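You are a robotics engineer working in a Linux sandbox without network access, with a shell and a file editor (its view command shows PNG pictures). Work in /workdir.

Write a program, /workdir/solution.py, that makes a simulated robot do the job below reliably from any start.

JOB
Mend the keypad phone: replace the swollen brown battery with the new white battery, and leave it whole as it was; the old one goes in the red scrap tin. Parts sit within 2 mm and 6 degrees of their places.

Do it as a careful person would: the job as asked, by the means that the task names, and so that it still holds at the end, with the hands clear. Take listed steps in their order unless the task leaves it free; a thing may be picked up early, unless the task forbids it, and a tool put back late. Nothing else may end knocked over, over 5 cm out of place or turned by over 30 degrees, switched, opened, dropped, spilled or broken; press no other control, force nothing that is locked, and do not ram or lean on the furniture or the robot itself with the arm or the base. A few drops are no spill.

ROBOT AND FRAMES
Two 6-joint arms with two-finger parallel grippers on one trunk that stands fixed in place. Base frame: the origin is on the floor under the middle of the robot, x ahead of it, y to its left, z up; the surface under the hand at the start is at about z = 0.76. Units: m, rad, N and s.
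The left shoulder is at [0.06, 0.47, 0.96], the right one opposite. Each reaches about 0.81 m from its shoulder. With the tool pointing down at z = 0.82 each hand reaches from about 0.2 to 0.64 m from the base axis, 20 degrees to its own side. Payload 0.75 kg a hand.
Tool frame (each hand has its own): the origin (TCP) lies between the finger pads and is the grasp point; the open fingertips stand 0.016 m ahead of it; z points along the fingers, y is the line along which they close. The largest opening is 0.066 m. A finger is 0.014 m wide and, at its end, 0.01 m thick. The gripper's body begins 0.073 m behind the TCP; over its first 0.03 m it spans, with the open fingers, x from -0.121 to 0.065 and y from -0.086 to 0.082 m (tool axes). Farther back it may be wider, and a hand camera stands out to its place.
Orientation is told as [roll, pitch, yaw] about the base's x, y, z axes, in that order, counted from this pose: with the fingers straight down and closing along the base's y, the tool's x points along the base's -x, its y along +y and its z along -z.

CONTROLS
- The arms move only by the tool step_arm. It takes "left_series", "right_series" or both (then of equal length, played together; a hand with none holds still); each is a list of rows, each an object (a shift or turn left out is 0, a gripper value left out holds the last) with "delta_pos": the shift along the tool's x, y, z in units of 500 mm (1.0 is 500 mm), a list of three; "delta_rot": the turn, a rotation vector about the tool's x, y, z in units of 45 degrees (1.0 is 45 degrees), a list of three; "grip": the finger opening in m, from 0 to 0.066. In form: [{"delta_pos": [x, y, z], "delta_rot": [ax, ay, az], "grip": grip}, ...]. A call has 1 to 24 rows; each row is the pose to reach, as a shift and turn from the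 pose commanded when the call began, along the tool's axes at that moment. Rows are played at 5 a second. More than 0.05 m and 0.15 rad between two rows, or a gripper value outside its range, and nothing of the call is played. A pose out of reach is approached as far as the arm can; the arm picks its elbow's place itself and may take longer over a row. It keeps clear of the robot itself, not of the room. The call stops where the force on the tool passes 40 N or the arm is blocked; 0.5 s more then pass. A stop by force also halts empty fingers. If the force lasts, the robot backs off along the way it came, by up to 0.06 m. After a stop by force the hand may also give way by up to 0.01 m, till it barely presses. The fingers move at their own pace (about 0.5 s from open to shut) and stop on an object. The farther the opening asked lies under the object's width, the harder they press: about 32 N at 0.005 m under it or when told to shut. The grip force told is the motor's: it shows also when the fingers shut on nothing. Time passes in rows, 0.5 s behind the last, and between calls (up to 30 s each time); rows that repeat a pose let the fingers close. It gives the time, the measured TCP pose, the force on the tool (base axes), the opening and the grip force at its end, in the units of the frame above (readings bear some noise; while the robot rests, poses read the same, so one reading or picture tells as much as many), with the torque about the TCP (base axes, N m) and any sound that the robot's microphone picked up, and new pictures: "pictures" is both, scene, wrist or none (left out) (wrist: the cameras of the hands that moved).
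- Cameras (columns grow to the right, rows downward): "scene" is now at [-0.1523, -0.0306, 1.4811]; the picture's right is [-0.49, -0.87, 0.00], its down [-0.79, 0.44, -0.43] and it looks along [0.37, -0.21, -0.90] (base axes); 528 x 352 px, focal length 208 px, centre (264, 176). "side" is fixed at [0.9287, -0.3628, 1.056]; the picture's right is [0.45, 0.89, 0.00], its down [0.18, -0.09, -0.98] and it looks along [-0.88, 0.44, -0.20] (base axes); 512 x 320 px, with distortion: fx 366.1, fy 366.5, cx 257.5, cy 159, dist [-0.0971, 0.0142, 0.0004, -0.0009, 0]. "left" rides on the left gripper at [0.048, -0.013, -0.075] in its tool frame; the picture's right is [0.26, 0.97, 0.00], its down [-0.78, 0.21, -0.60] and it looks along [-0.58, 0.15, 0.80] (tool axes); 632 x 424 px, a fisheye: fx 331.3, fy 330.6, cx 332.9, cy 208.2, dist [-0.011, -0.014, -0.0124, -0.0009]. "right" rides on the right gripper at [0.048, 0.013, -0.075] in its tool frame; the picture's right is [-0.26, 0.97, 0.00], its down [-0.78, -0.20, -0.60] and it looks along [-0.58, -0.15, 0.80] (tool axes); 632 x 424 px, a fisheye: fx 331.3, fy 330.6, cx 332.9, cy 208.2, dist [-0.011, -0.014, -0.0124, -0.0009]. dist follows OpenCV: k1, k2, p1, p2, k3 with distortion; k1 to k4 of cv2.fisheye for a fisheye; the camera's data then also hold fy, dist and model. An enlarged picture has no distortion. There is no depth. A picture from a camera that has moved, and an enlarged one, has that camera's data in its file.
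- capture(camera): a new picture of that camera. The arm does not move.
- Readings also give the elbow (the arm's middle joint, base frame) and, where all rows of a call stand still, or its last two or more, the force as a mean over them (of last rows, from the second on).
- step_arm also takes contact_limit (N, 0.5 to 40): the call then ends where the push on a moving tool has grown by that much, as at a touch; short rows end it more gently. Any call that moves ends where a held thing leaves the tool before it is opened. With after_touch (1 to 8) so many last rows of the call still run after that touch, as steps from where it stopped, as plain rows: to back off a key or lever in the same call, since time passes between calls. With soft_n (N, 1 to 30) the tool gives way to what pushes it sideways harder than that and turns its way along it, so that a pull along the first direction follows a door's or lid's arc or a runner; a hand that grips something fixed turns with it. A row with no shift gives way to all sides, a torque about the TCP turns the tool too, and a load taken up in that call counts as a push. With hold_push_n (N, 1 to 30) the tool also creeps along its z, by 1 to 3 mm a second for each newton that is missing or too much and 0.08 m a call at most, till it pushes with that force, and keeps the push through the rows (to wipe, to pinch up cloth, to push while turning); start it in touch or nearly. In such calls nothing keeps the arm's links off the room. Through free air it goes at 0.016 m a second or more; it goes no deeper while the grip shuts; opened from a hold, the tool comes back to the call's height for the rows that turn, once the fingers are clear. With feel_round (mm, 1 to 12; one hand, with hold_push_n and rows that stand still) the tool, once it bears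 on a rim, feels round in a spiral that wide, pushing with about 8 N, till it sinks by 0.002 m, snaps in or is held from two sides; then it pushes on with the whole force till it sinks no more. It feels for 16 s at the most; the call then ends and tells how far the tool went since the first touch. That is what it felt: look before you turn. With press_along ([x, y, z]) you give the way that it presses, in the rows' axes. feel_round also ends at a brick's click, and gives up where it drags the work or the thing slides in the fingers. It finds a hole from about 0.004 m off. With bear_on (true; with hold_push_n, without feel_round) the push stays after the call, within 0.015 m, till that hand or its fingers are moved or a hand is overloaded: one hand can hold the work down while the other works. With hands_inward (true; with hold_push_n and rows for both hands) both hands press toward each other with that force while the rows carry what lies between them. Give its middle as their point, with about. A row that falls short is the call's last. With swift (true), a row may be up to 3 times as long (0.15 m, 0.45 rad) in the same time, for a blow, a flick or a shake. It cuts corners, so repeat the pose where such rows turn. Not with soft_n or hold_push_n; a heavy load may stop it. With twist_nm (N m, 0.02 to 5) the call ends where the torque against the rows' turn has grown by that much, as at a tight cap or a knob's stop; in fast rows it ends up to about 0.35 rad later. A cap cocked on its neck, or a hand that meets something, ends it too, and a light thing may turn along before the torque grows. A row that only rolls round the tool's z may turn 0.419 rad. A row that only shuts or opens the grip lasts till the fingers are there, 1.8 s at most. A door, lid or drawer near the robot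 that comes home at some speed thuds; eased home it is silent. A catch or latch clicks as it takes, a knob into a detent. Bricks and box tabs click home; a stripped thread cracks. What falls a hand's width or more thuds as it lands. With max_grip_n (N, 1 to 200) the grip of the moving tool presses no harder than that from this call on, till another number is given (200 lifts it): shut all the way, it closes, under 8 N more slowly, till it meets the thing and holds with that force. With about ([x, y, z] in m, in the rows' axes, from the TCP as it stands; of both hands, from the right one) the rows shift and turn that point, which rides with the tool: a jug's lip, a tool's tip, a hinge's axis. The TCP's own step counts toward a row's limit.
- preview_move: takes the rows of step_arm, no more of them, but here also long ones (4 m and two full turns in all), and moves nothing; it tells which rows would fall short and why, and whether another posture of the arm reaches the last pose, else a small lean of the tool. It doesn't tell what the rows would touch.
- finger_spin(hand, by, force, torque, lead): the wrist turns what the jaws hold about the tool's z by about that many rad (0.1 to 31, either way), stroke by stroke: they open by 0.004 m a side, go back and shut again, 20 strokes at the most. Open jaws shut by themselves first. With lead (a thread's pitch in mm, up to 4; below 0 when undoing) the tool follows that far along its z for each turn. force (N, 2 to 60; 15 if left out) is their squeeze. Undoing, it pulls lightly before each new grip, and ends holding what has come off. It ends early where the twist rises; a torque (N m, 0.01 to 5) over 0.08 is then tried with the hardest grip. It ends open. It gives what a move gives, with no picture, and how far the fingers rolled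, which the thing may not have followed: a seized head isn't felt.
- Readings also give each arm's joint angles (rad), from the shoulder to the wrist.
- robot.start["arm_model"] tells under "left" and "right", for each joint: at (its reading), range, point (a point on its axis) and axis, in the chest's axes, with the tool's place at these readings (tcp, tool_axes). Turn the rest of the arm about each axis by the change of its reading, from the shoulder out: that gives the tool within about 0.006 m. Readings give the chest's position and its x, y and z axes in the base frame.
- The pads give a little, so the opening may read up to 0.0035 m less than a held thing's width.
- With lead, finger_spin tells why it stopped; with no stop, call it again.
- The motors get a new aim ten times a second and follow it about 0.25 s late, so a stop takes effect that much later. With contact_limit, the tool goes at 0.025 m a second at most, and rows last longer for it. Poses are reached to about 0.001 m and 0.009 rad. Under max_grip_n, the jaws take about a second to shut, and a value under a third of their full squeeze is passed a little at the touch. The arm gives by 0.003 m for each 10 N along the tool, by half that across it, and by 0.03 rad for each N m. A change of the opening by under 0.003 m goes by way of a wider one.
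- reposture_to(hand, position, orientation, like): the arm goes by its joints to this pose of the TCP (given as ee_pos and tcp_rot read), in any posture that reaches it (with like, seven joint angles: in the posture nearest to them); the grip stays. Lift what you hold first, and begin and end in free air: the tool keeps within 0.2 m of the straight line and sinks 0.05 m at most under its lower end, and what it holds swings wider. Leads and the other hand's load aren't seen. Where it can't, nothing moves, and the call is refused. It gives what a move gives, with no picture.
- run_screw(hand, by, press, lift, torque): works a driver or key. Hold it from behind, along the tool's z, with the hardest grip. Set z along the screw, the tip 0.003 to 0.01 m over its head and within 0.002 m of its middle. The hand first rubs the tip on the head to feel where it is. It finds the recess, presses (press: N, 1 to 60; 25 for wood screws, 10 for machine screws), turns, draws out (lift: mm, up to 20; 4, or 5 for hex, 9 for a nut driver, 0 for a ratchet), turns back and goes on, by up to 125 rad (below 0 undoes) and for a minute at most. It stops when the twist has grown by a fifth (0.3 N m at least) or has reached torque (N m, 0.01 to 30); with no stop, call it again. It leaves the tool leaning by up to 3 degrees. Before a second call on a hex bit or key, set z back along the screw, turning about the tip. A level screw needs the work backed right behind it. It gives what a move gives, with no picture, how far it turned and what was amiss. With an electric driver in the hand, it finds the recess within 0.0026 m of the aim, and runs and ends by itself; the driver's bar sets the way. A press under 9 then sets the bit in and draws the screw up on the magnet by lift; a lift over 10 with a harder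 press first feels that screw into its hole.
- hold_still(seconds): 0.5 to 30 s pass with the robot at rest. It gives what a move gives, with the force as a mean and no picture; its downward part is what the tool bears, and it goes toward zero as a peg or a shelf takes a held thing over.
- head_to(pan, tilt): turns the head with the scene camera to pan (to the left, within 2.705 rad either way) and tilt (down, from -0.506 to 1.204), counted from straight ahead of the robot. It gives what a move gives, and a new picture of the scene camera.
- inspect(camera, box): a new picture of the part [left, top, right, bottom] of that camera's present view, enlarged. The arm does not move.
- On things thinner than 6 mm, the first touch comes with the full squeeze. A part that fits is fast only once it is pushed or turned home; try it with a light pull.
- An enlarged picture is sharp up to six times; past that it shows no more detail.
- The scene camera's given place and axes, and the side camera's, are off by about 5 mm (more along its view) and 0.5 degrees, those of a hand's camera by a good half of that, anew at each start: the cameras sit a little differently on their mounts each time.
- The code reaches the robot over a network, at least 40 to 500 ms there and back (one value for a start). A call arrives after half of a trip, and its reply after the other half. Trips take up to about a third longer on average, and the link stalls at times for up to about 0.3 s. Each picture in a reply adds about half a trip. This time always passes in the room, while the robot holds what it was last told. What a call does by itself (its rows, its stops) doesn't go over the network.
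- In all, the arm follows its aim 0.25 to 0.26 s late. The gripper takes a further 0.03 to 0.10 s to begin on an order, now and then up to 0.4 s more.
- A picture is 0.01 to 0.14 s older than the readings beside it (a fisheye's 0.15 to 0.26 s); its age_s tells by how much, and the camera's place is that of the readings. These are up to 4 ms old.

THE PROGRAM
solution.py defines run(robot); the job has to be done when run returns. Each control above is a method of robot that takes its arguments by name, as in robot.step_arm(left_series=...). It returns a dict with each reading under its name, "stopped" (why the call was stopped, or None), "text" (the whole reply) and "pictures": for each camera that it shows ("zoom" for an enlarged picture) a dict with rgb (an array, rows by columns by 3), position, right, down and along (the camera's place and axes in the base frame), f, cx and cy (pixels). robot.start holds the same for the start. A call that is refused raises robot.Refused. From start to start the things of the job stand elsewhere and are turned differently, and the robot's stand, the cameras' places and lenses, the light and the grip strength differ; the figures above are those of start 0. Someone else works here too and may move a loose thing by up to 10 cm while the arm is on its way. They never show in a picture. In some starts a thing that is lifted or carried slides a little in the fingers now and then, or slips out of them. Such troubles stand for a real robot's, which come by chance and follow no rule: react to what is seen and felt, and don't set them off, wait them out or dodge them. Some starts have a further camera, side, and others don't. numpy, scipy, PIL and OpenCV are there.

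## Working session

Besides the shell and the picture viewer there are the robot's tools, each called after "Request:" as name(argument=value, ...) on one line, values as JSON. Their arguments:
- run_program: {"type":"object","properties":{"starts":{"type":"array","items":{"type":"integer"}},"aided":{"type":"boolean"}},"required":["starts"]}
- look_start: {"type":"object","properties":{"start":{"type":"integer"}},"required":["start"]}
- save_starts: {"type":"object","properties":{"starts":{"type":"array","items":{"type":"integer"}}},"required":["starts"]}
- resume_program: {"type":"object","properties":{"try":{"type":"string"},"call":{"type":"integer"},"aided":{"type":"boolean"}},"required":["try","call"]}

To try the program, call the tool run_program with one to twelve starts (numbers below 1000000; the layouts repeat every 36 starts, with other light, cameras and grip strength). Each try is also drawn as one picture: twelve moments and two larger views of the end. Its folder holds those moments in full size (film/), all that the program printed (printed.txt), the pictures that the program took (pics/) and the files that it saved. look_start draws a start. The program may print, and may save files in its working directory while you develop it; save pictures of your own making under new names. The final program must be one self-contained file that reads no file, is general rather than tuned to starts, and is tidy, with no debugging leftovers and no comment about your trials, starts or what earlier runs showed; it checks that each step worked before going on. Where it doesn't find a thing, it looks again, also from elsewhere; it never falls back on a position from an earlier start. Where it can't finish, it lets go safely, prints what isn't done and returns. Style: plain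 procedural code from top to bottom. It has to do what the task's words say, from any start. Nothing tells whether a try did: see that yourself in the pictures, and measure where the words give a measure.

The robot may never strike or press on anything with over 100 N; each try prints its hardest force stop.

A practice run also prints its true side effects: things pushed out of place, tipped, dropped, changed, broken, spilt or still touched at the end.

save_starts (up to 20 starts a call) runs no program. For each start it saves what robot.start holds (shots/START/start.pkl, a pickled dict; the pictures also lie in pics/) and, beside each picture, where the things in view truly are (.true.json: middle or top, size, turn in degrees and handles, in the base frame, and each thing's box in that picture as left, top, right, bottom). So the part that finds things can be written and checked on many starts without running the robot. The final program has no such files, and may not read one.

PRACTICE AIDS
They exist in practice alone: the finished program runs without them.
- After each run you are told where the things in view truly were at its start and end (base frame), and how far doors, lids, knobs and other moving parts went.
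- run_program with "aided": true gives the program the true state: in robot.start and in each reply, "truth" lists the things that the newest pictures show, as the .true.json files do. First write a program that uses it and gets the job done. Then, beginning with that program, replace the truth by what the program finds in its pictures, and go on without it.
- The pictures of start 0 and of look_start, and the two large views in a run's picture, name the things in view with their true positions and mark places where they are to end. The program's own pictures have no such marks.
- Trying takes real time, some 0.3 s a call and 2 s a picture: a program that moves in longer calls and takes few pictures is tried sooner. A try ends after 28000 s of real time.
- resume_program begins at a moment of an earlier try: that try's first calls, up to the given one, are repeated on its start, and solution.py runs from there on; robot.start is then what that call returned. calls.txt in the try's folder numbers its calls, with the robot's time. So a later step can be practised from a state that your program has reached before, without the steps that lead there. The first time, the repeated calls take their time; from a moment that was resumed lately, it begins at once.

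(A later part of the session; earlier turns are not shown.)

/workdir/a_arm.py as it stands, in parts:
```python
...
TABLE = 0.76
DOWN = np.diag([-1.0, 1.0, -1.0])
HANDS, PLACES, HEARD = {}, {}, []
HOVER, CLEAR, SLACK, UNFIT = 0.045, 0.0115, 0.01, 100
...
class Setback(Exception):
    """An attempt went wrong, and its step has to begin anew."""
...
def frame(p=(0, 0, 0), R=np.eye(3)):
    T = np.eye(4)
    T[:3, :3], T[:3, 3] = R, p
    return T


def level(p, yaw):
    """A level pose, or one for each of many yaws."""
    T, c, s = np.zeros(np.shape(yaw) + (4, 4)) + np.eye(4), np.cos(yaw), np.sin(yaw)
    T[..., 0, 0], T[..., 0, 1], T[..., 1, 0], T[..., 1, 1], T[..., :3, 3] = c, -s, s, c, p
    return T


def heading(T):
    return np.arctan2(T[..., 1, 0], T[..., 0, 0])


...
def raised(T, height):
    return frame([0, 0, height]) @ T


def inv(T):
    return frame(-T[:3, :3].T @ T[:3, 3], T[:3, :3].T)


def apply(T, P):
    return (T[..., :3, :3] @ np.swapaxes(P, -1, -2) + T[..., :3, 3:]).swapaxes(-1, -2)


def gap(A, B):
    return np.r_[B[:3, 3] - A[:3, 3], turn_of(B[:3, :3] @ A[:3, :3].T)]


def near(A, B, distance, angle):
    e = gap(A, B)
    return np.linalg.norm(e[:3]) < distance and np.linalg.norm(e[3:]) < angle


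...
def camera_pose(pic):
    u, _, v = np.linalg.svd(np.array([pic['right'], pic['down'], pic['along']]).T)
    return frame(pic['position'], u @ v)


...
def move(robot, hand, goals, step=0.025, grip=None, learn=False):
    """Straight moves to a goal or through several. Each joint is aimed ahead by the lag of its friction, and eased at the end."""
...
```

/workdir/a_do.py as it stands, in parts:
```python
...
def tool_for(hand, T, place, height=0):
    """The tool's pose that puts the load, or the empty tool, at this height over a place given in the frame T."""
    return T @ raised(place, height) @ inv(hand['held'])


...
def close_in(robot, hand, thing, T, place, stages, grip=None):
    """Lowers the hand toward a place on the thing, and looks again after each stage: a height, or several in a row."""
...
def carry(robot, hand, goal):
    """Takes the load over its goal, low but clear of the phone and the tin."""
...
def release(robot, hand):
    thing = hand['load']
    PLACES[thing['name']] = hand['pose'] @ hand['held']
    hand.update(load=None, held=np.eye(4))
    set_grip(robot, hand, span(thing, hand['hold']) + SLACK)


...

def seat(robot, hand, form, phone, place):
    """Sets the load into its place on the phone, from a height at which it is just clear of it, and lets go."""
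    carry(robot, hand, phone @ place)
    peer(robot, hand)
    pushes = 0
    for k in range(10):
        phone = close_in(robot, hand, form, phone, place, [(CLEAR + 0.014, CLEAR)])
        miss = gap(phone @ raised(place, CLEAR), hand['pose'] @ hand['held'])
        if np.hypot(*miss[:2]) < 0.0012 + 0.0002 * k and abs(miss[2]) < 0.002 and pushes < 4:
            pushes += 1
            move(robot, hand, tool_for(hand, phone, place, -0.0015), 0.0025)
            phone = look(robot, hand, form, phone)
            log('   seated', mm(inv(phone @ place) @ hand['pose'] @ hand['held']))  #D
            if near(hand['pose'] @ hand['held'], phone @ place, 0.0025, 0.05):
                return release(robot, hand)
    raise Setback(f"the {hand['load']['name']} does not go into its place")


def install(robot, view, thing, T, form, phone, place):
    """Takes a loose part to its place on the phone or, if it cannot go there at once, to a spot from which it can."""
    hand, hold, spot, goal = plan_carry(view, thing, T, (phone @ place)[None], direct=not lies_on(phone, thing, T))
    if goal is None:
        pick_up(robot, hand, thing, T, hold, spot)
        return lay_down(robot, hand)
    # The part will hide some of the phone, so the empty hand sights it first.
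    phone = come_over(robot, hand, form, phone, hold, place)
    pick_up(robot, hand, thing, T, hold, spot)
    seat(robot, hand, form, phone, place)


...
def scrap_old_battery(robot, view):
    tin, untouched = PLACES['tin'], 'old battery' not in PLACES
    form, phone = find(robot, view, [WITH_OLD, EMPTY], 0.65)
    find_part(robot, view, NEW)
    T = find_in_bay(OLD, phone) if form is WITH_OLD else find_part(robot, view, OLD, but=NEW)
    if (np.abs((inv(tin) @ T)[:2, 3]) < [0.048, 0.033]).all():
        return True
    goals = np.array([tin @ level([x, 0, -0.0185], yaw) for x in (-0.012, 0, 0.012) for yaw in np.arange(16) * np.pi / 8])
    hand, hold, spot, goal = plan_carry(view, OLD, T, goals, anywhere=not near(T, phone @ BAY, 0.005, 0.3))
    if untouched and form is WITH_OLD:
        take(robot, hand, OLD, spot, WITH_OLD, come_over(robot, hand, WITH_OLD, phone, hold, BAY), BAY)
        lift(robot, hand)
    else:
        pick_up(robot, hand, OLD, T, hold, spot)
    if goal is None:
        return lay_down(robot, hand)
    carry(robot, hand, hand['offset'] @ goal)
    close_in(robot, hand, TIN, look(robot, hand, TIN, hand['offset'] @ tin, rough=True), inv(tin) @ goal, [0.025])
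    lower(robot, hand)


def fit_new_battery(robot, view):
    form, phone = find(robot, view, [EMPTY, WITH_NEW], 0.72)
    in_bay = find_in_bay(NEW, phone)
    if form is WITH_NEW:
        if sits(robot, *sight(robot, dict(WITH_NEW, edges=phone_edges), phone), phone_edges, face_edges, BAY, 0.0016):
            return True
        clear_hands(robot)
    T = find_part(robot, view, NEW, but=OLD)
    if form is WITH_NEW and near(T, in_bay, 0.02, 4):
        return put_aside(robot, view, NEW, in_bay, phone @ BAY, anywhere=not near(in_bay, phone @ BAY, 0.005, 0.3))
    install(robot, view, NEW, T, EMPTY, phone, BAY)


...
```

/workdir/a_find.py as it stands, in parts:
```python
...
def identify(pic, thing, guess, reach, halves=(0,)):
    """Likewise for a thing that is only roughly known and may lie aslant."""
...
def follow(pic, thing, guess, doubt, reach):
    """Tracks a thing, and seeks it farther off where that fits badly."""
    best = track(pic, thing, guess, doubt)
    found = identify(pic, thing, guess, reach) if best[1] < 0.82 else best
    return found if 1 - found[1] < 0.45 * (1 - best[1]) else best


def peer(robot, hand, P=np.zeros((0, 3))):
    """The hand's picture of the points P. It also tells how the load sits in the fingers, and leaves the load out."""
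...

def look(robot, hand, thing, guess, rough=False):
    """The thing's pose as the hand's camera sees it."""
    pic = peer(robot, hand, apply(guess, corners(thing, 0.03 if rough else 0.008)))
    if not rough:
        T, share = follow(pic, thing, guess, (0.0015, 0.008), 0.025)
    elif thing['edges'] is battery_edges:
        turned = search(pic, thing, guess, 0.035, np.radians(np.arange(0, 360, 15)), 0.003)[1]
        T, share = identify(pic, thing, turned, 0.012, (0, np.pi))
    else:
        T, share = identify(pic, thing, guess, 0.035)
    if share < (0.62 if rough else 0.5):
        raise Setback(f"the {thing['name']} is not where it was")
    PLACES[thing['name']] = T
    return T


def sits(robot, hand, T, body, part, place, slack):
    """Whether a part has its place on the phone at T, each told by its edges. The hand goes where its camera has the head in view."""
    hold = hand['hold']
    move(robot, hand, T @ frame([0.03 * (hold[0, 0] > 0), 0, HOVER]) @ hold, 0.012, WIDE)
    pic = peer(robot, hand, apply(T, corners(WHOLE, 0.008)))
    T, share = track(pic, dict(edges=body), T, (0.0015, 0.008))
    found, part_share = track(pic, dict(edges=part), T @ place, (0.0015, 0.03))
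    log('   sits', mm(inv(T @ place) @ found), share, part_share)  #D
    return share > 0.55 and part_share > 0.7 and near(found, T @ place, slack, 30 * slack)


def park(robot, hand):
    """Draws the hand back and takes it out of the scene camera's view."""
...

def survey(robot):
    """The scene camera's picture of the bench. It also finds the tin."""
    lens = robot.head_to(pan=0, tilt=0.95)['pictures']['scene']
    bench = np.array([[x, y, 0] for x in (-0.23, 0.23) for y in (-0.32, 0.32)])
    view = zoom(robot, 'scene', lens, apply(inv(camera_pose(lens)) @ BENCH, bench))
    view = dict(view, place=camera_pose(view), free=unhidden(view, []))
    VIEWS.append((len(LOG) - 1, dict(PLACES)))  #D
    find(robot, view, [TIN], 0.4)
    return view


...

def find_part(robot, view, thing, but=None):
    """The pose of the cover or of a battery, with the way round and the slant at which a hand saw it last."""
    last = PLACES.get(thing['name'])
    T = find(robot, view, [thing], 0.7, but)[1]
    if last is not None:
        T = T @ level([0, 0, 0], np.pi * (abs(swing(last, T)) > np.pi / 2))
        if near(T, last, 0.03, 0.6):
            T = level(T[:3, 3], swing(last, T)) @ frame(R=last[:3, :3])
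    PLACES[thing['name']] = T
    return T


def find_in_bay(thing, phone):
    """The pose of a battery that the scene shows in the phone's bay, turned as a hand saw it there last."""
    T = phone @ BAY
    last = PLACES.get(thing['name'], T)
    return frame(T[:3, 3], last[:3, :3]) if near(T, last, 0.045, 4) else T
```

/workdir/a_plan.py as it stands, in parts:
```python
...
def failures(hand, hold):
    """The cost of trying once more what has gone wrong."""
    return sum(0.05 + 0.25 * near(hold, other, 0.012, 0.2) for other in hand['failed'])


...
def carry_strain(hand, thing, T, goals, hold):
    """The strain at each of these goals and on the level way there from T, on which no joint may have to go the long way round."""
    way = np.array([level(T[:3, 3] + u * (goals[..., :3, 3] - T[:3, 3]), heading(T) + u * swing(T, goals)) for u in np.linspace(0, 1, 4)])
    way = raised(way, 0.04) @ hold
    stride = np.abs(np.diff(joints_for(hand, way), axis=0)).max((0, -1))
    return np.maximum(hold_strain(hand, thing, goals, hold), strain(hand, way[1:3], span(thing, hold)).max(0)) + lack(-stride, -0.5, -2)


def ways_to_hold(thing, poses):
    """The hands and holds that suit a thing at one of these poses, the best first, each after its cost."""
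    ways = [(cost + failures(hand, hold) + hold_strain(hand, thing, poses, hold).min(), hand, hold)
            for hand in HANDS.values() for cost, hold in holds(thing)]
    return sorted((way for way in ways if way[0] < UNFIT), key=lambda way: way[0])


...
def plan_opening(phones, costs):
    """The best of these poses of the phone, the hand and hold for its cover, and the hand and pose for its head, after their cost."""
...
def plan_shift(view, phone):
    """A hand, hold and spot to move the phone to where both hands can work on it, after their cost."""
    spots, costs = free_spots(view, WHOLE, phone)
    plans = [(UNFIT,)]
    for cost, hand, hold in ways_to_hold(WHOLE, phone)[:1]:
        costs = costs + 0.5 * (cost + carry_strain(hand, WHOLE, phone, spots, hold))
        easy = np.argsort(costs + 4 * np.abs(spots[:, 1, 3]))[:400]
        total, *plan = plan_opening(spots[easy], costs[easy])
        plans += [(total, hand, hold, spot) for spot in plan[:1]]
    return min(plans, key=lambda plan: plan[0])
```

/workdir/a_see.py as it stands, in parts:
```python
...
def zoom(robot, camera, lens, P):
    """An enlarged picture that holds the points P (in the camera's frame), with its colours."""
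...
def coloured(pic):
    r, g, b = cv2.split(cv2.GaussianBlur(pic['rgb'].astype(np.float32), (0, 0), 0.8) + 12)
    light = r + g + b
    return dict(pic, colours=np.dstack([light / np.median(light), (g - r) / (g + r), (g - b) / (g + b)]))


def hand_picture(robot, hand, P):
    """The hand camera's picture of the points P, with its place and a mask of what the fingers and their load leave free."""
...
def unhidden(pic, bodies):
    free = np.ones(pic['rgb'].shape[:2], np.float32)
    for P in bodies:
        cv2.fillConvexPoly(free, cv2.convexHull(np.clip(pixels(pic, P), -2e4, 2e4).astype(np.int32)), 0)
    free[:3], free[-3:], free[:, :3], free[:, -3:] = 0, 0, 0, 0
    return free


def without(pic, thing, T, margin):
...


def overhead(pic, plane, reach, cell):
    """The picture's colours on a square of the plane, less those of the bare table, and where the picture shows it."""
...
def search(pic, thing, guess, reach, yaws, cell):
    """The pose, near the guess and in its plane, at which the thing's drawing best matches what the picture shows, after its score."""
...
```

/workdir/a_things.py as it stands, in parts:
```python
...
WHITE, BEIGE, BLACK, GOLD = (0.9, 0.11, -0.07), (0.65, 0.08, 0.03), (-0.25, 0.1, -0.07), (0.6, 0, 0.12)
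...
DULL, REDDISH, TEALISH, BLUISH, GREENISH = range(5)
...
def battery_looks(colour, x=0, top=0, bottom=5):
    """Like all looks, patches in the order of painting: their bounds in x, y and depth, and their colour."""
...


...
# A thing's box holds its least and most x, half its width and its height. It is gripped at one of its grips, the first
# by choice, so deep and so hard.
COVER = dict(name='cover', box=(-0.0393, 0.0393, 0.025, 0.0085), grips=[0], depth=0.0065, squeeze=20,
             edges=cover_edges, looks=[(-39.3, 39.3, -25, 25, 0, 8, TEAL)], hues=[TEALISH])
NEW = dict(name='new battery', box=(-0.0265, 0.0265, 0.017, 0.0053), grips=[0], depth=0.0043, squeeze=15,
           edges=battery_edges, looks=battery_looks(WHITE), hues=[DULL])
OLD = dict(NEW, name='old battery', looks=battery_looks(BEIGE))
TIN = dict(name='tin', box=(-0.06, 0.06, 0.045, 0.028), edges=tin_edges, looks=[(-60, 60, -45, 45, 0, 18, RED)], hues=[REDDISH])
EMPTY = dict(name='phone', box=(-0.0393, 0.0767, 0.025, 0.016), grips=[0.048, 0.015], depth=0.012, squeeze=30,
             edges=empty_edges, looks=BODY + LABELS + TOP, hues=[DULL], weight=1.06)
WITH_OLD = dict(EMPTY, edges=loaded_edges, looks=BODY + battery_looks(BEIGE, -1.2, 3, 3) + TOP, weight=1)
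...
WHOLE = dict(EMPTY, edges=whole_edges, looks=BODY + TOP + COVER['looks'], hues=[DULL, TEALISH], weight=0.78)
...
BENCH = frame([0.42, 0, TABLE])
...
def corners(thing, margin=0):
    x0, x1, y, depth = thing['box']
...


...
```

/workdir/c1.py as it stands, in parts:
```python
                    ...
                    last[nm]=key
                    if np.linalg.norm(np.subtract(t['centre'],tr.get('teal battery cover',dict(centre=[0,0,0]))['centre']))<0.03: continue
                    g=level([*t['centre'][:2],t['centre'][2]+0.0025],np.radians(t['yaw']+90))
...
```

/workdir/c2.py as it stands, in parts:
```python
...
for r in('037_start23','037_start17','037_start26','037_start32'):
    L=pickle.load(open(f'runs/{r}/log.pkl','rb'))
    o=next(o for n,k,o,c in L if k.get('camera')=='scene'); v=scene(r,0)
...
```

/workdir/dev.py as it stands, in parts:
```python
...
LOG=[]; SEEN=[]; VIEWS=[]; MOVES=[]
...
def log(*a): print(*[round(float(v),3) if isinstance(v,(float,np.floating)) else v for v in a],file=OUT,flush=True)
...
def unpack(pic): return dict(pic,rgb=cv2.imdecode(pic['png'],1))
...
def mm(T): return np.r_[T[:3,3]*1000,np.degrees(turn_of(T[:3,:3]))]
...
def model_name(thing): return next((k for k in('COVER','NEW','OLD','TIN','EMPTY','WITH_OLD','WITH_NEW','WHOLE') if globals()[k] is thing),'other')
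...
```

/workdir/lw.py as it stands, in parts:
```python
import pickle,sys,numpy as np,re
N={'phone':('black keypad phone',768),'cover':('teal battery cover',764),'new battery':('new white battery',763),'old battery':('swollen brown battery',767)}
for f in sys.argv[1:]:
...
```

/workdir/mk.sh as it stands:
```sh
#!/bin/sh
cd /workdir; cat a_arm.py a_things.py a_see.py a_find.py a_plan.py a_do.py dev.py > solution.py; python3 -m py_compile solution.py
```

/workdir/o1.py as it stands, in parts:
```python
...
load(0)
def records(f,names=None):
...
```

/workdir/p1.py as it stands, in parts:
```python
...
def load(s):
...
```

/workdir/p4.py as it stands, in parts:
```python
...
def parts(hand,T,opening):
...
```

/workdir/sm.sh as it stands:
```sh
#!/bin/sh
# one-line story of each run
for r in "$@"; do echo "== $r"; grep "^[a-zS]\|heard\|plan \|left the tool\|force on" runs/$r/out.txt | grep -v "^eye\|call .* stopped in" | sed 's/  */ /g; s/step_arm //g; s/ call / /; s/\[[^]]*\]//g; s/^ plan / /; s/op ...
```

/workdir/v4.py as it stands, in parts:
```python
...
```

```bash
cd /workdir && ./sm.sh 037_start27 037_start14 037_start34 037_start30; awk '/^close_phone/,/SETBACK/' runs/037_start27/out.txt | grep -v "spy\|TIN 0\|truth" | cut -c1-120 | head -70
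```

```text
== 037_start27
OPEN 0; opening 100; shift 0.584 ;OPEN 32; opening 0.357; 63 pop;OPEN 74;SCRAP 79; old stop 2.873 Rn-0.30  direct 2.04 Rn-0.30;SCRAP 103;FIT 108; new stop 0.63 Rn-0.00  direct 0.15 Rn-0.15;FIT 130;CLOSE 139; cover stop 0.512 Rn+0.15  direct 0.24 RF+0.30;SETBACK the cover does not go into its place;CLOSE 184; cover stop 0.856 Rn+0.15  direct 0.56 RF+0.30;SETBACK the cover is not where it was;CLOSE 198; cover stop 1.185 Rn+0.15  direct 0.85 RF+0.30;CLOSE 243; 259 snap; phone stop 1.807 Ln+0.45@48  direct 1.54 Rn-0.45@48;CLOSE 281;
== 037_start14
OPEN 0; opening 1.779; shift 2.015 ; 35 pop;OPEN 48;SCRAP 54; old stop 2.413 Ln-0.60  direct 206.86 Ln-0.45;SETBACK the fingers do not get down to the old;SCRAP 68; old stop 2.713 Ln-0.60  direct 207.14 Ln-0.45;SCRAP 89; old stop 0.857 Rn-0.00  direct 0.00 Rn-0.00;SCRAP 113;FIT 118; new stop 1.697 Ln+0.15  direct 204.37 Ln+0.30;FIT 138; new stop 1.195 Ln-0.30  direct 0.72 Ln-0.45;FIT 171;CLOSE 180; cover stop 2.591 Rn+0.15  direct 1.29 LF+0.45;CLOSE 220; 237 snap;
== 037_start34
OPEN 0; opening 1.38; shift 0.477 ;SETBACK the Rarm stopped short: stopped in row 9 (Rhand): the held thing Lthe tool; the co;OPEN 20; opening 1.244; shift 0.813 ;OPEN 53; opening 0.416; 87 pop;OPEN 99;SCRAP 104; old stop 2.677 Rn+0.15  direct 2.28 Rn+0.15;SCRAP 124;FIT 129; new stop 0.172 Ln-0.00  direct 0.01 Ln-0.00;SETBACK the Larm stopped short: stopped in row 10 (Lhand): the held thing Lthe tool; the c;FIT 144; new stop 0.447 Ln-0.30  direct 0.14 Ln-0.30;FIT 173;CLOSE 182; cover stop 1.172 Ln+0.15  direct 0.96 Ln-0.00;CLOSE 207; 224 snap; phone stop 0.682 Rn-0.00@48  direct 0.76 Rn-0.00@48;CLOSE 245;
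== 037_start30
OPEN 0; opening 100; shift 0.621 ;OPEN 31; opening 0.496; 55 pop;OPEN 66;SCRAP 71; old stop 2.209 Rn-0.15  direct 1.67 Rn-0.00;SCRAP 93;FIT 98; new stop 0.281 Ln-0.00  direct 0.31 LF-0.00;SETBACK the Larm stopped short: stopped in row 22 (Lhand): the held thing Lthe tool; the c;FIT 124; new stop 3.083 LF-0.15@-16 ;SETBACK the Larm stopped short: stopped in row 16 (Lhand): the held thing Lthe tool; the c;FIT 150; new stop 0.405 Ln-0.00  direct 0.12 Ln+0.15;SETBACK the Larm stopped short: stopped in row 9 (Lhand): the held thing Lthe tool; the co;FIT 171; new stop 1.942 LE-0.15  direct 2.56 Rn-0.15;FIT 192; new stop 0.692 Rn-0.45  direct 0.34 Rn-0.30;SETBACK the Rarm stopped short: stopped in row 9 (Rhand): the held thing Lthe tool; the co;FIT 211; new stop 1.288 Rn-0.45  direct 0.90 Rn-0.45;FIT 253;CLOSE 262; cover stop 2.159 RF+0.45  direct 1.01 Rn-0.00; 291 snap;CLOSE 293; phone stop 0.652 Ln-0.00@48  direct 0.61 Rn-0.15@48;CLOSE 330;
close_phone call 139
   plan cover stop 0.512 right n+0.15 [ 305. -180.  120.] direct 0.24 right F+0.30
   seen 53 call 145 WITH_NEW 0.878 d [ 2.34  6.46  5.22  1.3  -3.17 -2.93]
   seen 54 call 147 COVER 0.968 d [ 7.99 -0.88  5.31  0.69 -1.01 -3.72]
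   seen 55 call 149 COVER 0.927 d [-0.4   0.95 -1.03 -0.04  0.12  0.03]
   close right 0.028 [ 1.44  2.76  4.07  0.38 -0.11 -0.2 ]
   seen 56 call 151 COVER 0.895 d [-0.65  0.08 -0.04  0.03  0.02 -0.11]
   close right 0.014 [ 1.12  1.25  2.09  0.2  -0.25 -0.1 ]
   seen 57 call 153 COVER 1.0 d [-1.29 -0.19  0.03 -0.27  0.17 -0.13]
   close right 0 [-1.57 -0.2   0.22  0.07  0.3   0.14]
   seen 58 call 156 COVER 1.0 d [-0.85 -0.04 -0.4  -0.13  0.28 -0.15]
   seen 59 call 156 other 0.0 d [0. 0. 0. 0. 0. 0.]
   seen 60 call 158 COVER 1.0 d [-0.15  0.08  0.05 -0.92 -0.39  0.05]
   seen 61 call 160 COVER 0.969 d [-0.03 -0.01  0.1  -0.04 -0.08 -0.02]
   seen 62 call 160 WITH_NEW 1.0 d [-1.01 -1.55 -1.08  0.3   0.06 -0.07]
   close right (0.025500000000000002, 0.0115) [ 0.35  3.24  1.34  0.05 -0.5   0.27]
   seen 63 call 162 COVER 0.98 d [ 0.    0.    0.   -0.   -0.01  0.01]
   seen 64 call 162 WITH_NEW 1.0 d [ 0.46 -0.25  0.48  0.18 -0.   -0.02]
   close right (0.025500000000000002, 0.0115) [ 0.99  0.11  1.36  0.12 -0.22 -0.21]
   seen 65 call 164 COVER 1.0 d [-0.   -0.01  0.08 -0.   -0.12  0.02]
   seen 66 call 164 WITH_NEW 0.986 d [ 1.31  0.57  0.31  0.13 -0.04  0.05]
   seated [ 3.8  -2.03  8.17 -0.55 -1.26  0.14]
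   seen 67 call 166 COVER 0.97 d [ 0.01  0.01 -0.06  0.03 -0.07 -0.02]
   seen 68 call 166 WITH_NEW 1.0 d [ 0.04  0.03 -0.67 -0.03  0.09  0.13]
   close right (0.025500000000000002, 0.0115) [ 1.38  1.25 -0.89  0.2   0.07 -0.25]
   seen 69 call 168 COVER 0.99 d [-0.03 -0.01 -0.07 -0.01 -0.01 -0.01]
   seen 70 call 168 WITH_NEW 0.95 d [ 0.91  0.34  0.67  0.06 -0.14  0.01]
   close right (0.025500000000000002, 0.0115) [ 1.83  3.01  6.04  0.53 -0.73 -0.06]
   seen 71 call 170 COVER 0.98 d [ 0.    0.    0.05 -0.06  0.   -0.01]
   seen 72 call 170 WITH_NEW 1.0 d [-0.77 -0.13 -0.56  0.01  0.05 -0.03]
   close right (0.025500000000000002, 0.0115) [ 1.48  2.66  1.87  0.2  -0.27  0.09]
   seen 73 call 172 COVER 0.97 d [ 0.01 -0.01 -0.   -0.01  0.    0.02]
   seen 74 call 172 WITH_NEW 1.0 d [ 0.59 -0.22  0.41  0.04 -0.05  0.01]
   close right (0.025500000000000002, 0.0115) [ 2.68  1.85  3.46  0.62 -0.69  0.03]
   seen 75 call 174 COVER 0.98 d [-0.01  0.01  0.    0.02 -0.   -0.01]
   seen 76 call 174 WITH_NEW 1.0 d [-0.49  0.21 -0.44 -0.    0.11  0.03]
   close right (0.025500000000000002, 0.0115) [ 0.45  0.43  2.05  0.29  0.01 -0.09]
   seen 77 call 176 COVER 0.97 d [ 0.01 -0.01  0.03  0.01  0.   -0.  ]
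   seen 78 call 176 WITH_NEW 1.0 d [-0.06 -0.57  0.39 -0.    0.04 -0.09]
   close right (0.025500000000000002, 0.0115) [ 0.4   0.52 -0.73  0.02 -0.1   0.02]
   seen 79 call 178 COVER 1.0 d [-0.04 -0.02  0.11 -0.08 -1.62  0.05]
   seen 80 call 178 WITH_NEW 0.972 d [ 0.16 -0.35  0.22  0.02  0.01 -0.03]
   seated [ 4.12 -1.37  7.59 -0.56 -2.75  0.14]
   seen 81 call 180 COVER 0.98 d [-0.    0.04 -0.09 -0.07 -0.13 -0.04]
   seen 82 call 180 WITH_NEW 1.0 d [ 0.22  0.74 -0.14 -0.02  0.06  0.04]
   close right (0.025500000000000002, 0.0115) [ 1.45 -0.05  3.96  0.29 -0.26 -0.26]
   seen 83 call 182 COVER 0.99 d [ 0.1  -0.02  0.08 -0.04  0.13  0.02]
   seen 84 call 182 WITH_NEW 1.0 d [ 0.14  0.91 -0.28 -0.04  0.06  0.15]
   close right (0.025500000000000002, 0.0115) [ 0.44 -0.05  0.4  -0.08  0.09  0.11]
   seen 85 call 184 COVER 0.98 d [-0.15 -0.02  0.1   0.07 -1.81  0.01]
   seen 86 call 184 WITH_NEW 1.0 d [ 2.04 -1.82  0.33  0.04 -0.01  0.05]
   seated [ 2.15 -0.95  6.86 -0.46 -2.79  0.11]
SETBACK the cover does not go into its place
close_phone call 184
   lag 0.008 3.596 [-1.2, -0.9, 2.7]
   lag 0.014 7.398 [-0.4, -0.4, 9.0]
   plan cover stop 0.856 right n+0.15 [305. -75. 120.] direct 0.56 right F+0.30
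   seen 87 call 196 WITH_NEW 0.878 d [ 3.05  6.92  5.53  1.32 -3.51 -2.87]
   seen 88 call 198 COVER 0.0 d [0. 0. 0. 0. 0. 0.]
SETBACK the cover is not where it was
close_phone call 198
   plan cover stop 1.185 right n+0.15 [ 305. -195.  132.] direct 0.85 right F+0.30
   seen 89 call 205 WITH_NEW 0.875 d [ 3.16  6.84  6.23  1.34 -3.62 -2.96]
   seen 90 call 207 COVER 1.0 d [ 7.41 -1.83  3.9  -0.79 -1.21 -4.04]
   seen 91 call 209 COVER 1.0 d [-0.54  1.03 -0.53 -0.05 -0.05 -0.04]
   close right 0.028 [-2.03 -1.54  1.24 -0.52  0.46  0.11]
   seen 92 call 211 COVER 1.0 d [-0.68  0.48 -0.22  0.07  0.01 -0.05]
   close right 0.014 [-0.18  1.78  0.7   0.19  0.02  0.17]
   seen 93 call 213 COVER 1.0 d [-1.1  -0.21 -0.19 -0.35  0.05 -0.2 ]
   close right 0 [-0.72 -0.28  0.08 -0.3   0.26  0.06]
```

```bash
cd /workdir && for r in runs/03[567]_*; do echo -n "${r#runs/}: "; grep "seated\|^SETBACK.*go into" $r/out.txt | sed 's/seated//; s/\[//; s/\]//' | awk '/SETBACK/{printf "SB "; next}{printf "(%.1f %.1f %.1f) ",$1,$2,$3}'; echo; done
```

```text
035_start10: (-0.7 -0.2 0.1) (1.3 -1.6 5.7) (0.6 0.1 0.4) 
035_start11: (-0.3 0.2 0.2) (0.3 -0.1 -0.1) 
035_start14: (2.5 0.5 -0.1) (2.9 0.6 -0.6) (2.4 0.4 0.0) (0.7 -0.1 -0.5) 
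035_start15: (1.2 0.5 0.6) (0.4 -0.2 0.1) 
035_start16: (3.9 -0.2 -0.7) (-1.6 -0.2 4.7) (1.3 0.3 0.8) (0.6 0.1 0.9) 
035_start7: (-0.1 -0.3 -0.1) (0.2 0.1 0.5) 
035_start8: (0.6 0.6 0.1) (0.4 0.1 -0.1) 
035_start9: (0.8 -0.5 0.5) (0.6 -0.0 -0.1) 
036_start17: 
036_start19: (0.9 -0.6 0.3) (0.2 0.1 0.9) 
036_start20: (0.7 -0.3 0.3) (0.2 -0.0 -0.3) 
036_start21: (-1.0 0.1 1.0) (0.3 0.2 0.5) 
036_start22: (-0.3 0.5 0.6) (0.5 0.4 0.8) 
036_start23: (-1.0 -0.2 1.2) (0.7 0.3 0.1) 
036_start24: (2.0 0.5 0.2) (0.8 1.6 4.5) (0.6 -0.2 0.8) 
036_start25: (0.8 0.5 0.6) (0.5 -0.1 0.0) 
036_start26: (1.1 -0.5 0.3) (0.4 0.1 1.1) 
036_start27: (0.2 0.5 1.2) (0.3 -0.1 0.6) 
036_start28: (0.6 0.2 0.4) (0.3 0.1 0.3) 
036_start29: (0.8 0.2 -0.0) (0.7 0.1 -0.3) 
037_start13: 
037_start14: (-0.3 -0.4 0.8) (0.5 -0.3 0.4) 
037_start17: (-0.2 -0.2 0.6) (-0.1 0.5 -0.7) 
037_start23: (-0.3 0.0 0.8) (1.1 -1.5 4.7) (3.0 -0.7 5.9) (0.4 0.1 0.5) 
037_start26: (3.6 -0.4 -0.6) (3.3 0.1 1.8) (1.1 -0.3 0.4) (0.5 0.0 0.1) 
037_start27: (-0.1 -0.1 0.3) (3.8 -2.0 8.2) (4.1 -1.4 7.6) (2.1 -0.9 6.9) SB (2.9 0.2 7.0) (3.4 -1.9 7.4) (-0.1 0.1 1.8) 
037_start30: (4.8 -0.8 -0.3) (2.4 -0.3 0.2) (1.1 0.1 0.4) 
037_start31: (0.5 0.5 2.1) (0.6 -0.1 1.3) 
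037_start32: (0.4 0.2 0.5) (0.7 0.1 -0.2) 
037_start33: (1.1 -0.2 0.9) (0.6 0.1 0.6) 
037_start34: (1.8 0.2 0.1) (0.3 -0.2 1.0) 
037_start35: (1.2 0.5 0.7) (0.7 0.1 0.9) 
```

```bash
cd /workdir && export OMP_NUM_THREADS=1 && cat > sub.py <<'E'
def sub(f,a,b):
    s=open(f).read(); assert s.count(a)>=1,(f,a); open(f,'w').write(s.replace(a,b))
def cut(f,a,b,new):
    s=open(f).read(); i=s.index(a); j=s.index(b,i); open(f,'w').write(s[:i]+new+s[j:])
E
python3 - <<'E'
from sub import *
sub('a_things.py',"""# by choice, so deep and so hard.""","""# by choice, so deep and so hard. Its mark is a place along it, a tint, and the least of that tint that shows there.""")
sub('a_things.py',"looks=battery_looks(WHITE), hues=[DULL])","looks=battery_looks(WHITE), hues=[DULL], mark=(0.002, [0, 0, -1], 0.008))")
sub('a_things.py',"looks=battery_looks(BEIGE))","looks=battery_looks(BEIGE), mark=(0.002, [0, 0, 1], -0.008))")
sub('a_things.py',"hues=[DULL], weight=1.06)","hues=[DULL], mark=(0.06, [0, 1, 0], 0.035), weight=1.06)")
cut('a_find.py',"def look(","def sits(",'''def has_mark(pic, thing, T):
    """Whether the thing's telltale tint shows at T. It tells the batteries apart, and the phone from its loose parts."""
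    x, tint, least = thing.get('mark', (0, [0, 0, 0], -1))
    return np.median(overhead(pic, T @ frame([x, 0, 0]), 0.1, 0.002)[0][45:56, 45:56] @ tint) > least


def spy(pic, thing, guess, reach):
    """The score and pose of the thing's best match near the guess, turned any way. It passes over a like thing."""
    for _ in range(2):
        T = search(pic, thing, guess, reach, np.radians(np.arange(0, 360, 15)), 0.003)[1]
        halves = [search(pic, thing, T, 0.008, half + np.radians(np.arange(-9, 10, 3)), 0.001) for half in (0, np.pi)]
        for score, found in sorted(halves, key=lambda match: -match[0]):
            if has_mark(pic, thing, found):
                log('   spy', model_name(thing), reach, float(score), mm(found)[[0, 1, 5]])  #D
                return score * thing.get('weight', 1), found
        log('   spy', model_name(thing), reach, 'passes over', float(score), mm(found)[[0, 1, 5]])  #D
        pic = without(pic, thing, T, 0.004)
    return 0, guess


def look(robot, hand, thing, guess, rough=False):
    """The thing's pose as the hand's camera sees it."""
    pic = peer(robot, hand, apply(guess, corners(thing, 0.03 if rough else 0.008)))
    if not rough:
        T, share = follow(pic, thing, guess, (0.0015, 0.008), 0.025)
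    elif thing['edges'] is battery_edges:
        T, share = identify(pic, thing, spy(pic, thing, guess, 0.035)[1], 0.012, (0, np.pi))
        share *= has_mark(pic, thing, T)
    else:
        T, share = identify(pic, thing, guess, 0.035)
    if share < (0.62 if rough else 0.5):
        raise Setback(f"the {thing['name']} is not where it was")
    PLACES[thing['name']] = T
    return T


''')
cut('a_find.py',"def survey(","def find_part(",'''def scene_picture(robot, T, length, width):
    """The scene camera's picture of a part of the table."""
    lens = robot.head_to(pan=0, tilt=0.95)['pictures']['scene']
    part = np.array([[T[0, 3] + x * length, T[1, 3] + y * width, TABLE] for x in (-0.5, 0.5) for y in (-0.5, 0.5)])
    pic = zoom(robot, 'scene', lens, apply(inv(camera_pose(lens)), part))
    return dict(pic, place=camera_pose(pic), free=unhidden(pic, []))


def survey(robot):
    """The view of the whole bench. It also finds the tin."""
    view = scene_picture(robot, BENCH, 0.46, 0.64)
    VIEWS.append((len(LOG) - 1, dict(PLACES)))  #D
    find(robot, view, [TIN], 0.4)
    return view


def pictures(robot, view, T):
    """The view of the bench and, as more are asked for, a closer one around T and each hand's of its half."""
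    yield view
    yield scene_picture(robot, T, 0.34, 0.4)
    for hand in HANDS.values():
        move(robot, hand, frame([0.27, 0.1 * hand['side'], 1.03], DOWN), 0.04)
        pic = hand_picture(robot, hand, apply(BENCH, np.array([[x, y * hand['side'], 0] for x in (-0.2, 0.2) for y in (-0.08, 0.3)])))
        park(robot, hand)
        yield pic


def find(robot, view, forms, sure):
    """Which of its forms a thing has, and its pose on the table. While in doubt it looks again, also from elsewhere."""
    name, matches = forms[0]['name'], []
    last = PLACES.get(name, BENCH)
    for k, pic in enumerate(pictures(robot, view, last)):
        for T, reach in ((last, 0.13 if k else 0.02), (BENCH, 0.28)):
            matches += [(*spy(pic, form, level([*T[:2, 3], TABLE + form['box'][3]], heading(T)), reach), form) for form in forms]
        score, T, form = max(matches, key=lambda match: match[0])
        if score > sure:
            break
    if score < 0.75 * sure:
        raise Setback(f'the {name} is not to be seen')
    PLACES[name] = T
    return form, T


''')
sub('a_find.py',"def find_part(robot, view, thing, but=None):","def find_part(robot, view, thing):")
sub('a_find.py',"0.7, but)[1]","0.7)[1]")
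sub('a_do.py',"    find_part(robot, view, NEW)\n    T = find_in_bay(OLD, phone) if form is WITH_OLD else find_part(robot, view, OLD, but=NEW)","    T = find_in_bay(OLD, phone) if form is WITH_OLD else find_part(robot, view, OLD)")
sub('a_do.py',"NEW, but=OLD)","NEW)")
sub('a_plan.py',"    return sum(0.05 + 0.25 * near(hold, other, 0.012, 0.2) for other in hand['failed'])","    return 0.05 * len(hand['failed']) + 0.12 * sum(near(hold, other, 0.012, 0.2) for other in hand['failed']) ** 2")
sub('a_plan.py',"""    for cost, hand, hold in ways_to_hold(WHOLE, phone)[:1]:
        costs = costs + 0.5 * (cost + carry_strain(hand, WHOLE, phone, spots, hold))
        easy = np.argsort(costs + 4 * np.abs(spots[:, 1, 3]))[:400]
        total, *plan = plan_opening(spots[easy], costs[easy])""","""    for cost, hand, hold in ways_to_hold(WHOLE, phone)[:3]:
        moving = costs + 0.5 * (cost + carry_strain(hand, WHOLE, phone, spots, hold))
        easy = np.argsort(moving + 4 * np.abs(spots[:, 1, 3]))[:400]
        total, *plan = plan_opening(spots[easy], moving[easy])""")
cut('a_do.py',"def seat(","def install(",'''def seat(robot, hand, form, phone, place):
    """Sets the load into its place on the phone, from a height at which it is just clear of it, and lets go.
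    Each new push allows for the drift of those before."""
    carry(robot, hand, phone @ place)
    peer(robot, hand)
    drifts = []
    for k in range(12):
        phone = close_in(robot, hand, form, phone, place, [(CLEAR + 0.014, CLEAR)])
        miss = gap(phone @ raised(place, CLEAR), hand['pose'] @ hand['held'])
        if np.hypot(*miss[:2]) < 0.0012 + 0.0002 * k and abs(miss[2]) < 0.002 and len(drifts) < 4:
            allowance = np.clip(0.5 * sum(drifts, np.zeros(3)), -0.003, 0.003) * [1, 1, 0]
            move(robot, hand, frame(-allowance) @ tool_for(hand, phone, place, -0.0015), 0.0025)
            phone = look(robot, hand, form, phone)
            log('   seated', mm(inv(phone @ place) @ hand['pose'] @ hand['held']))  #D
            if near(hand['pose'] @ hand['held'], phone @ place, 0.0025, 0.05):
                return release(robot, hand)
            drifts.append(gap(phone @ place, hand['pose'] @ hand['held'])[:3])
    raise Setback(f"the {hand['load']['name']} does not go into its place")


''')
E
./mk.sh; cat v3.py | head -40
```

```text
exec(open('v2.py').read().split("if __name__")[0])
seenk=set(); W=[]
for i,v in enumerate(V):
    k=(v['run'][4:],state(v['T']))
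    if k not in seenk or i in(51,57,74): seenk.add(k); W.append((i,v))
for i,v in W[int(sys.argv[1])::2]:
    view=view_of(v); T=v['T']; P=tf(T['ph'],0.776,-0.0187)
    R=[spy(view,f,BENCH,0.28) for f in(WHOLE,EMPTY,WITH_OLD,WITH_NEW)]
    N=[spy(view,f,BENCH,0.28) for f in(TIN,COVER,NEW)]; N+=[spy(view,OLD,P,0.03),spy(view,OLD,N[0][1],0.04)]
    print('%3d %-12s %3d %-3s |'%(i,v['run'],v['call'],state(T)),' '.join('%.2f %s'%(s,err(X,P)) for s,X in R),'|',' '.join('%.2f %s'%(s,err(X,tf(T[k],0))[:3] if k in T else '  -') for (s,X),k in zip(N,('tin','cv','nb','ob','ob'))),flush=True)
```

```bash
cd /workdir && export OMP_NUM_THREADS=1 && cat > c3.py <<'E'
exec(open('o1.py').read())
import os
def val(pic,thing,T):
    x,tint,least=thing['mark']; return np.median(overhead(pic, T @ frame([x, 0, 0]), 0.1, 0.002)[0][45:56, 45:56] @ tint)-least
D={}
runs=[r for r in sorted(os.listdir('runs')) if r[:3] in('034','035','036','037') and r!='037_start13']
for r in runs:
    L=pickle.load(open(f'runs/{r}/log.pkl','rb')); last={}
    for i,p,s in records(r,('NEW','OLD')):
        if s['share']>0.8 and not any(v['load'] for v in L[s['call']][3].values()):
            D.setdefault(('hand',s['name']),[]).append((val(p,globals()[s['name']],s['T']),r,i))
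    for i,(n,k,o,c) in enumerate(L):
        if k.get('camera')=='scene':
            v=coloured(unpack(o['pictures']['zoom'])); v=dict(v,place=camera_pose(v),free=unhidden(v,[]))
            tr={t['name']:t for t in o['truth']}
            ph,cv=tr['black keypad phone'],tr['teal battery cover']; closed=np.linalg.norm(np.subtract(ph['centre'],cv['centre']))<0.025
            for nm,th,x0 in(('black keypad phone',WHOLE if closed else EMPTY,-0.0187),('teal battery cover',COVER,0)):
                t=tr[nm]; key=(*np.round(t['centre'],2),closed)
                if last.get(nm)==key or th is COVER and closed: continue
                last[nm]=key
                g=level([*t['centre'][:2],0.76+th['box'][3]],np.radians(t['yaw']+90))@frame([x0,0,0])
                sc,P=search(v,th,g,0.025,np.radians([-5,0,5]),0.001)
                D.setdefault(('scene',nm[:5]),[]).append((val(v,WHOLE,P),r,i))
                D.setdefault(('scene flipped',nm[:5]),[]).append((val(v,WHOLE,P@level([0,0,0],np.pi)),r,i))
np.set_printoptions(precision=3)
for k,v in D.items():
    a=np.array([x[0] for x in v]); print(k,len(a),np.percentile(a,[0,2,10,50,90,98,100]),min(v)[1:])
E
time python3 c3.py
```

```text
('hand', 'NEW') 250 [0.019 0.025 0.038 0.053 0.07  0.083 0.094] ('037_start30', 52)
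('scene', 'black') 174 [0.049 0.051 0.055 0.058 0.06  0.062 0.064] ('034_start3', 206)
('scene flipped', 'black') 174 [-0.054 -0.049 -0.042 -0.031 -0.02  -0.013  0.002] ('036_start25', 77)
('scene', 'teal ') 38 [-0.047 -0.046 -0.041 -0.034 -0.026 -0.008  0.018] ('037_start17', 70)
('scene flipped', 'teal ') 38 [-0.078 -0.055 -0.043 -0.036 -0.026 -0.021 -0.021] ('036_start25', 77)
('hand', 'OLD') 8 [0.034 0.035 0.038 0.045 0.051 0.052 0.052] ('037_start35', 25)
real	1m4.700s
user	0m44.320s
sys	0m11.203s
```

```bash
cd /workdir && export OMP_NUM_THREADS=1 && sed -i 's/mark=(0.06, \[0, 1, 0\], 0.035)/mark=(0.06, [0, 1, 0], 0.045)/' a_things.py && ./mk.sh && timeout 100 python3 v4.py 2>&1 | head -22
```

```text
== 024_start18
   spy TIN 0.02 0.0 [424.95  -7.87  81.  ]
   spy TIN 0.28 0.769 [ 370.83 -126.74  177.  ]
   spy WHOLE 0.02 passes over 0.05 [404.73   6.59  87.  ]
   spy WHOLE 0.02 0.196 [ 394.1     7.52 -159.  ]
   spy WITH_OLD 0.02 0.264 [ 433.33   12.65 -156.  ]
   spy WHOLE 0.28 0.904 [318.92  -9.04   3.  ]
   spy WITH_OLD 0.28 0.515 [418.38 171.97 -66.  ]
   spy NEW 0.02 0.25 [394.57 -11.15   9.  ]
   spy NEW 0.28 0.895 [423.55 175.6  -69.  ]
t 7.706050395965576
open 100
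shift 0.5362447651029153 right n-0.30 [320.  -0.  93.] [318.92  -9.04   3.  ] 10.533232927322388
cover spot [305.   90.  768.5   0.    0.   93. ] 11.275333166122437
   plan old battery stop 2.85 left n-0.00 [290.   75.   70.5] direct 2.51 right n-0.00
   plan new battery stop 0.256 left n-0.00 [335. 165. -24.] direct 0.17 left n-0.00
   plan phone stop 0.26 left n-0.00 [290.  75.  93.] direct 0.10 left n-0.15
15.526065826416016
== 031_start0
   spy TIN 0.02 0.0 [418.29   6.09 -99.  ]
   spy TIN 0.28 0.763 [ 349.6  -182.23  165.  ]
   spy WHOLE 0.02 passes over 0.532 [415.56 -22.75  57.  ]
```

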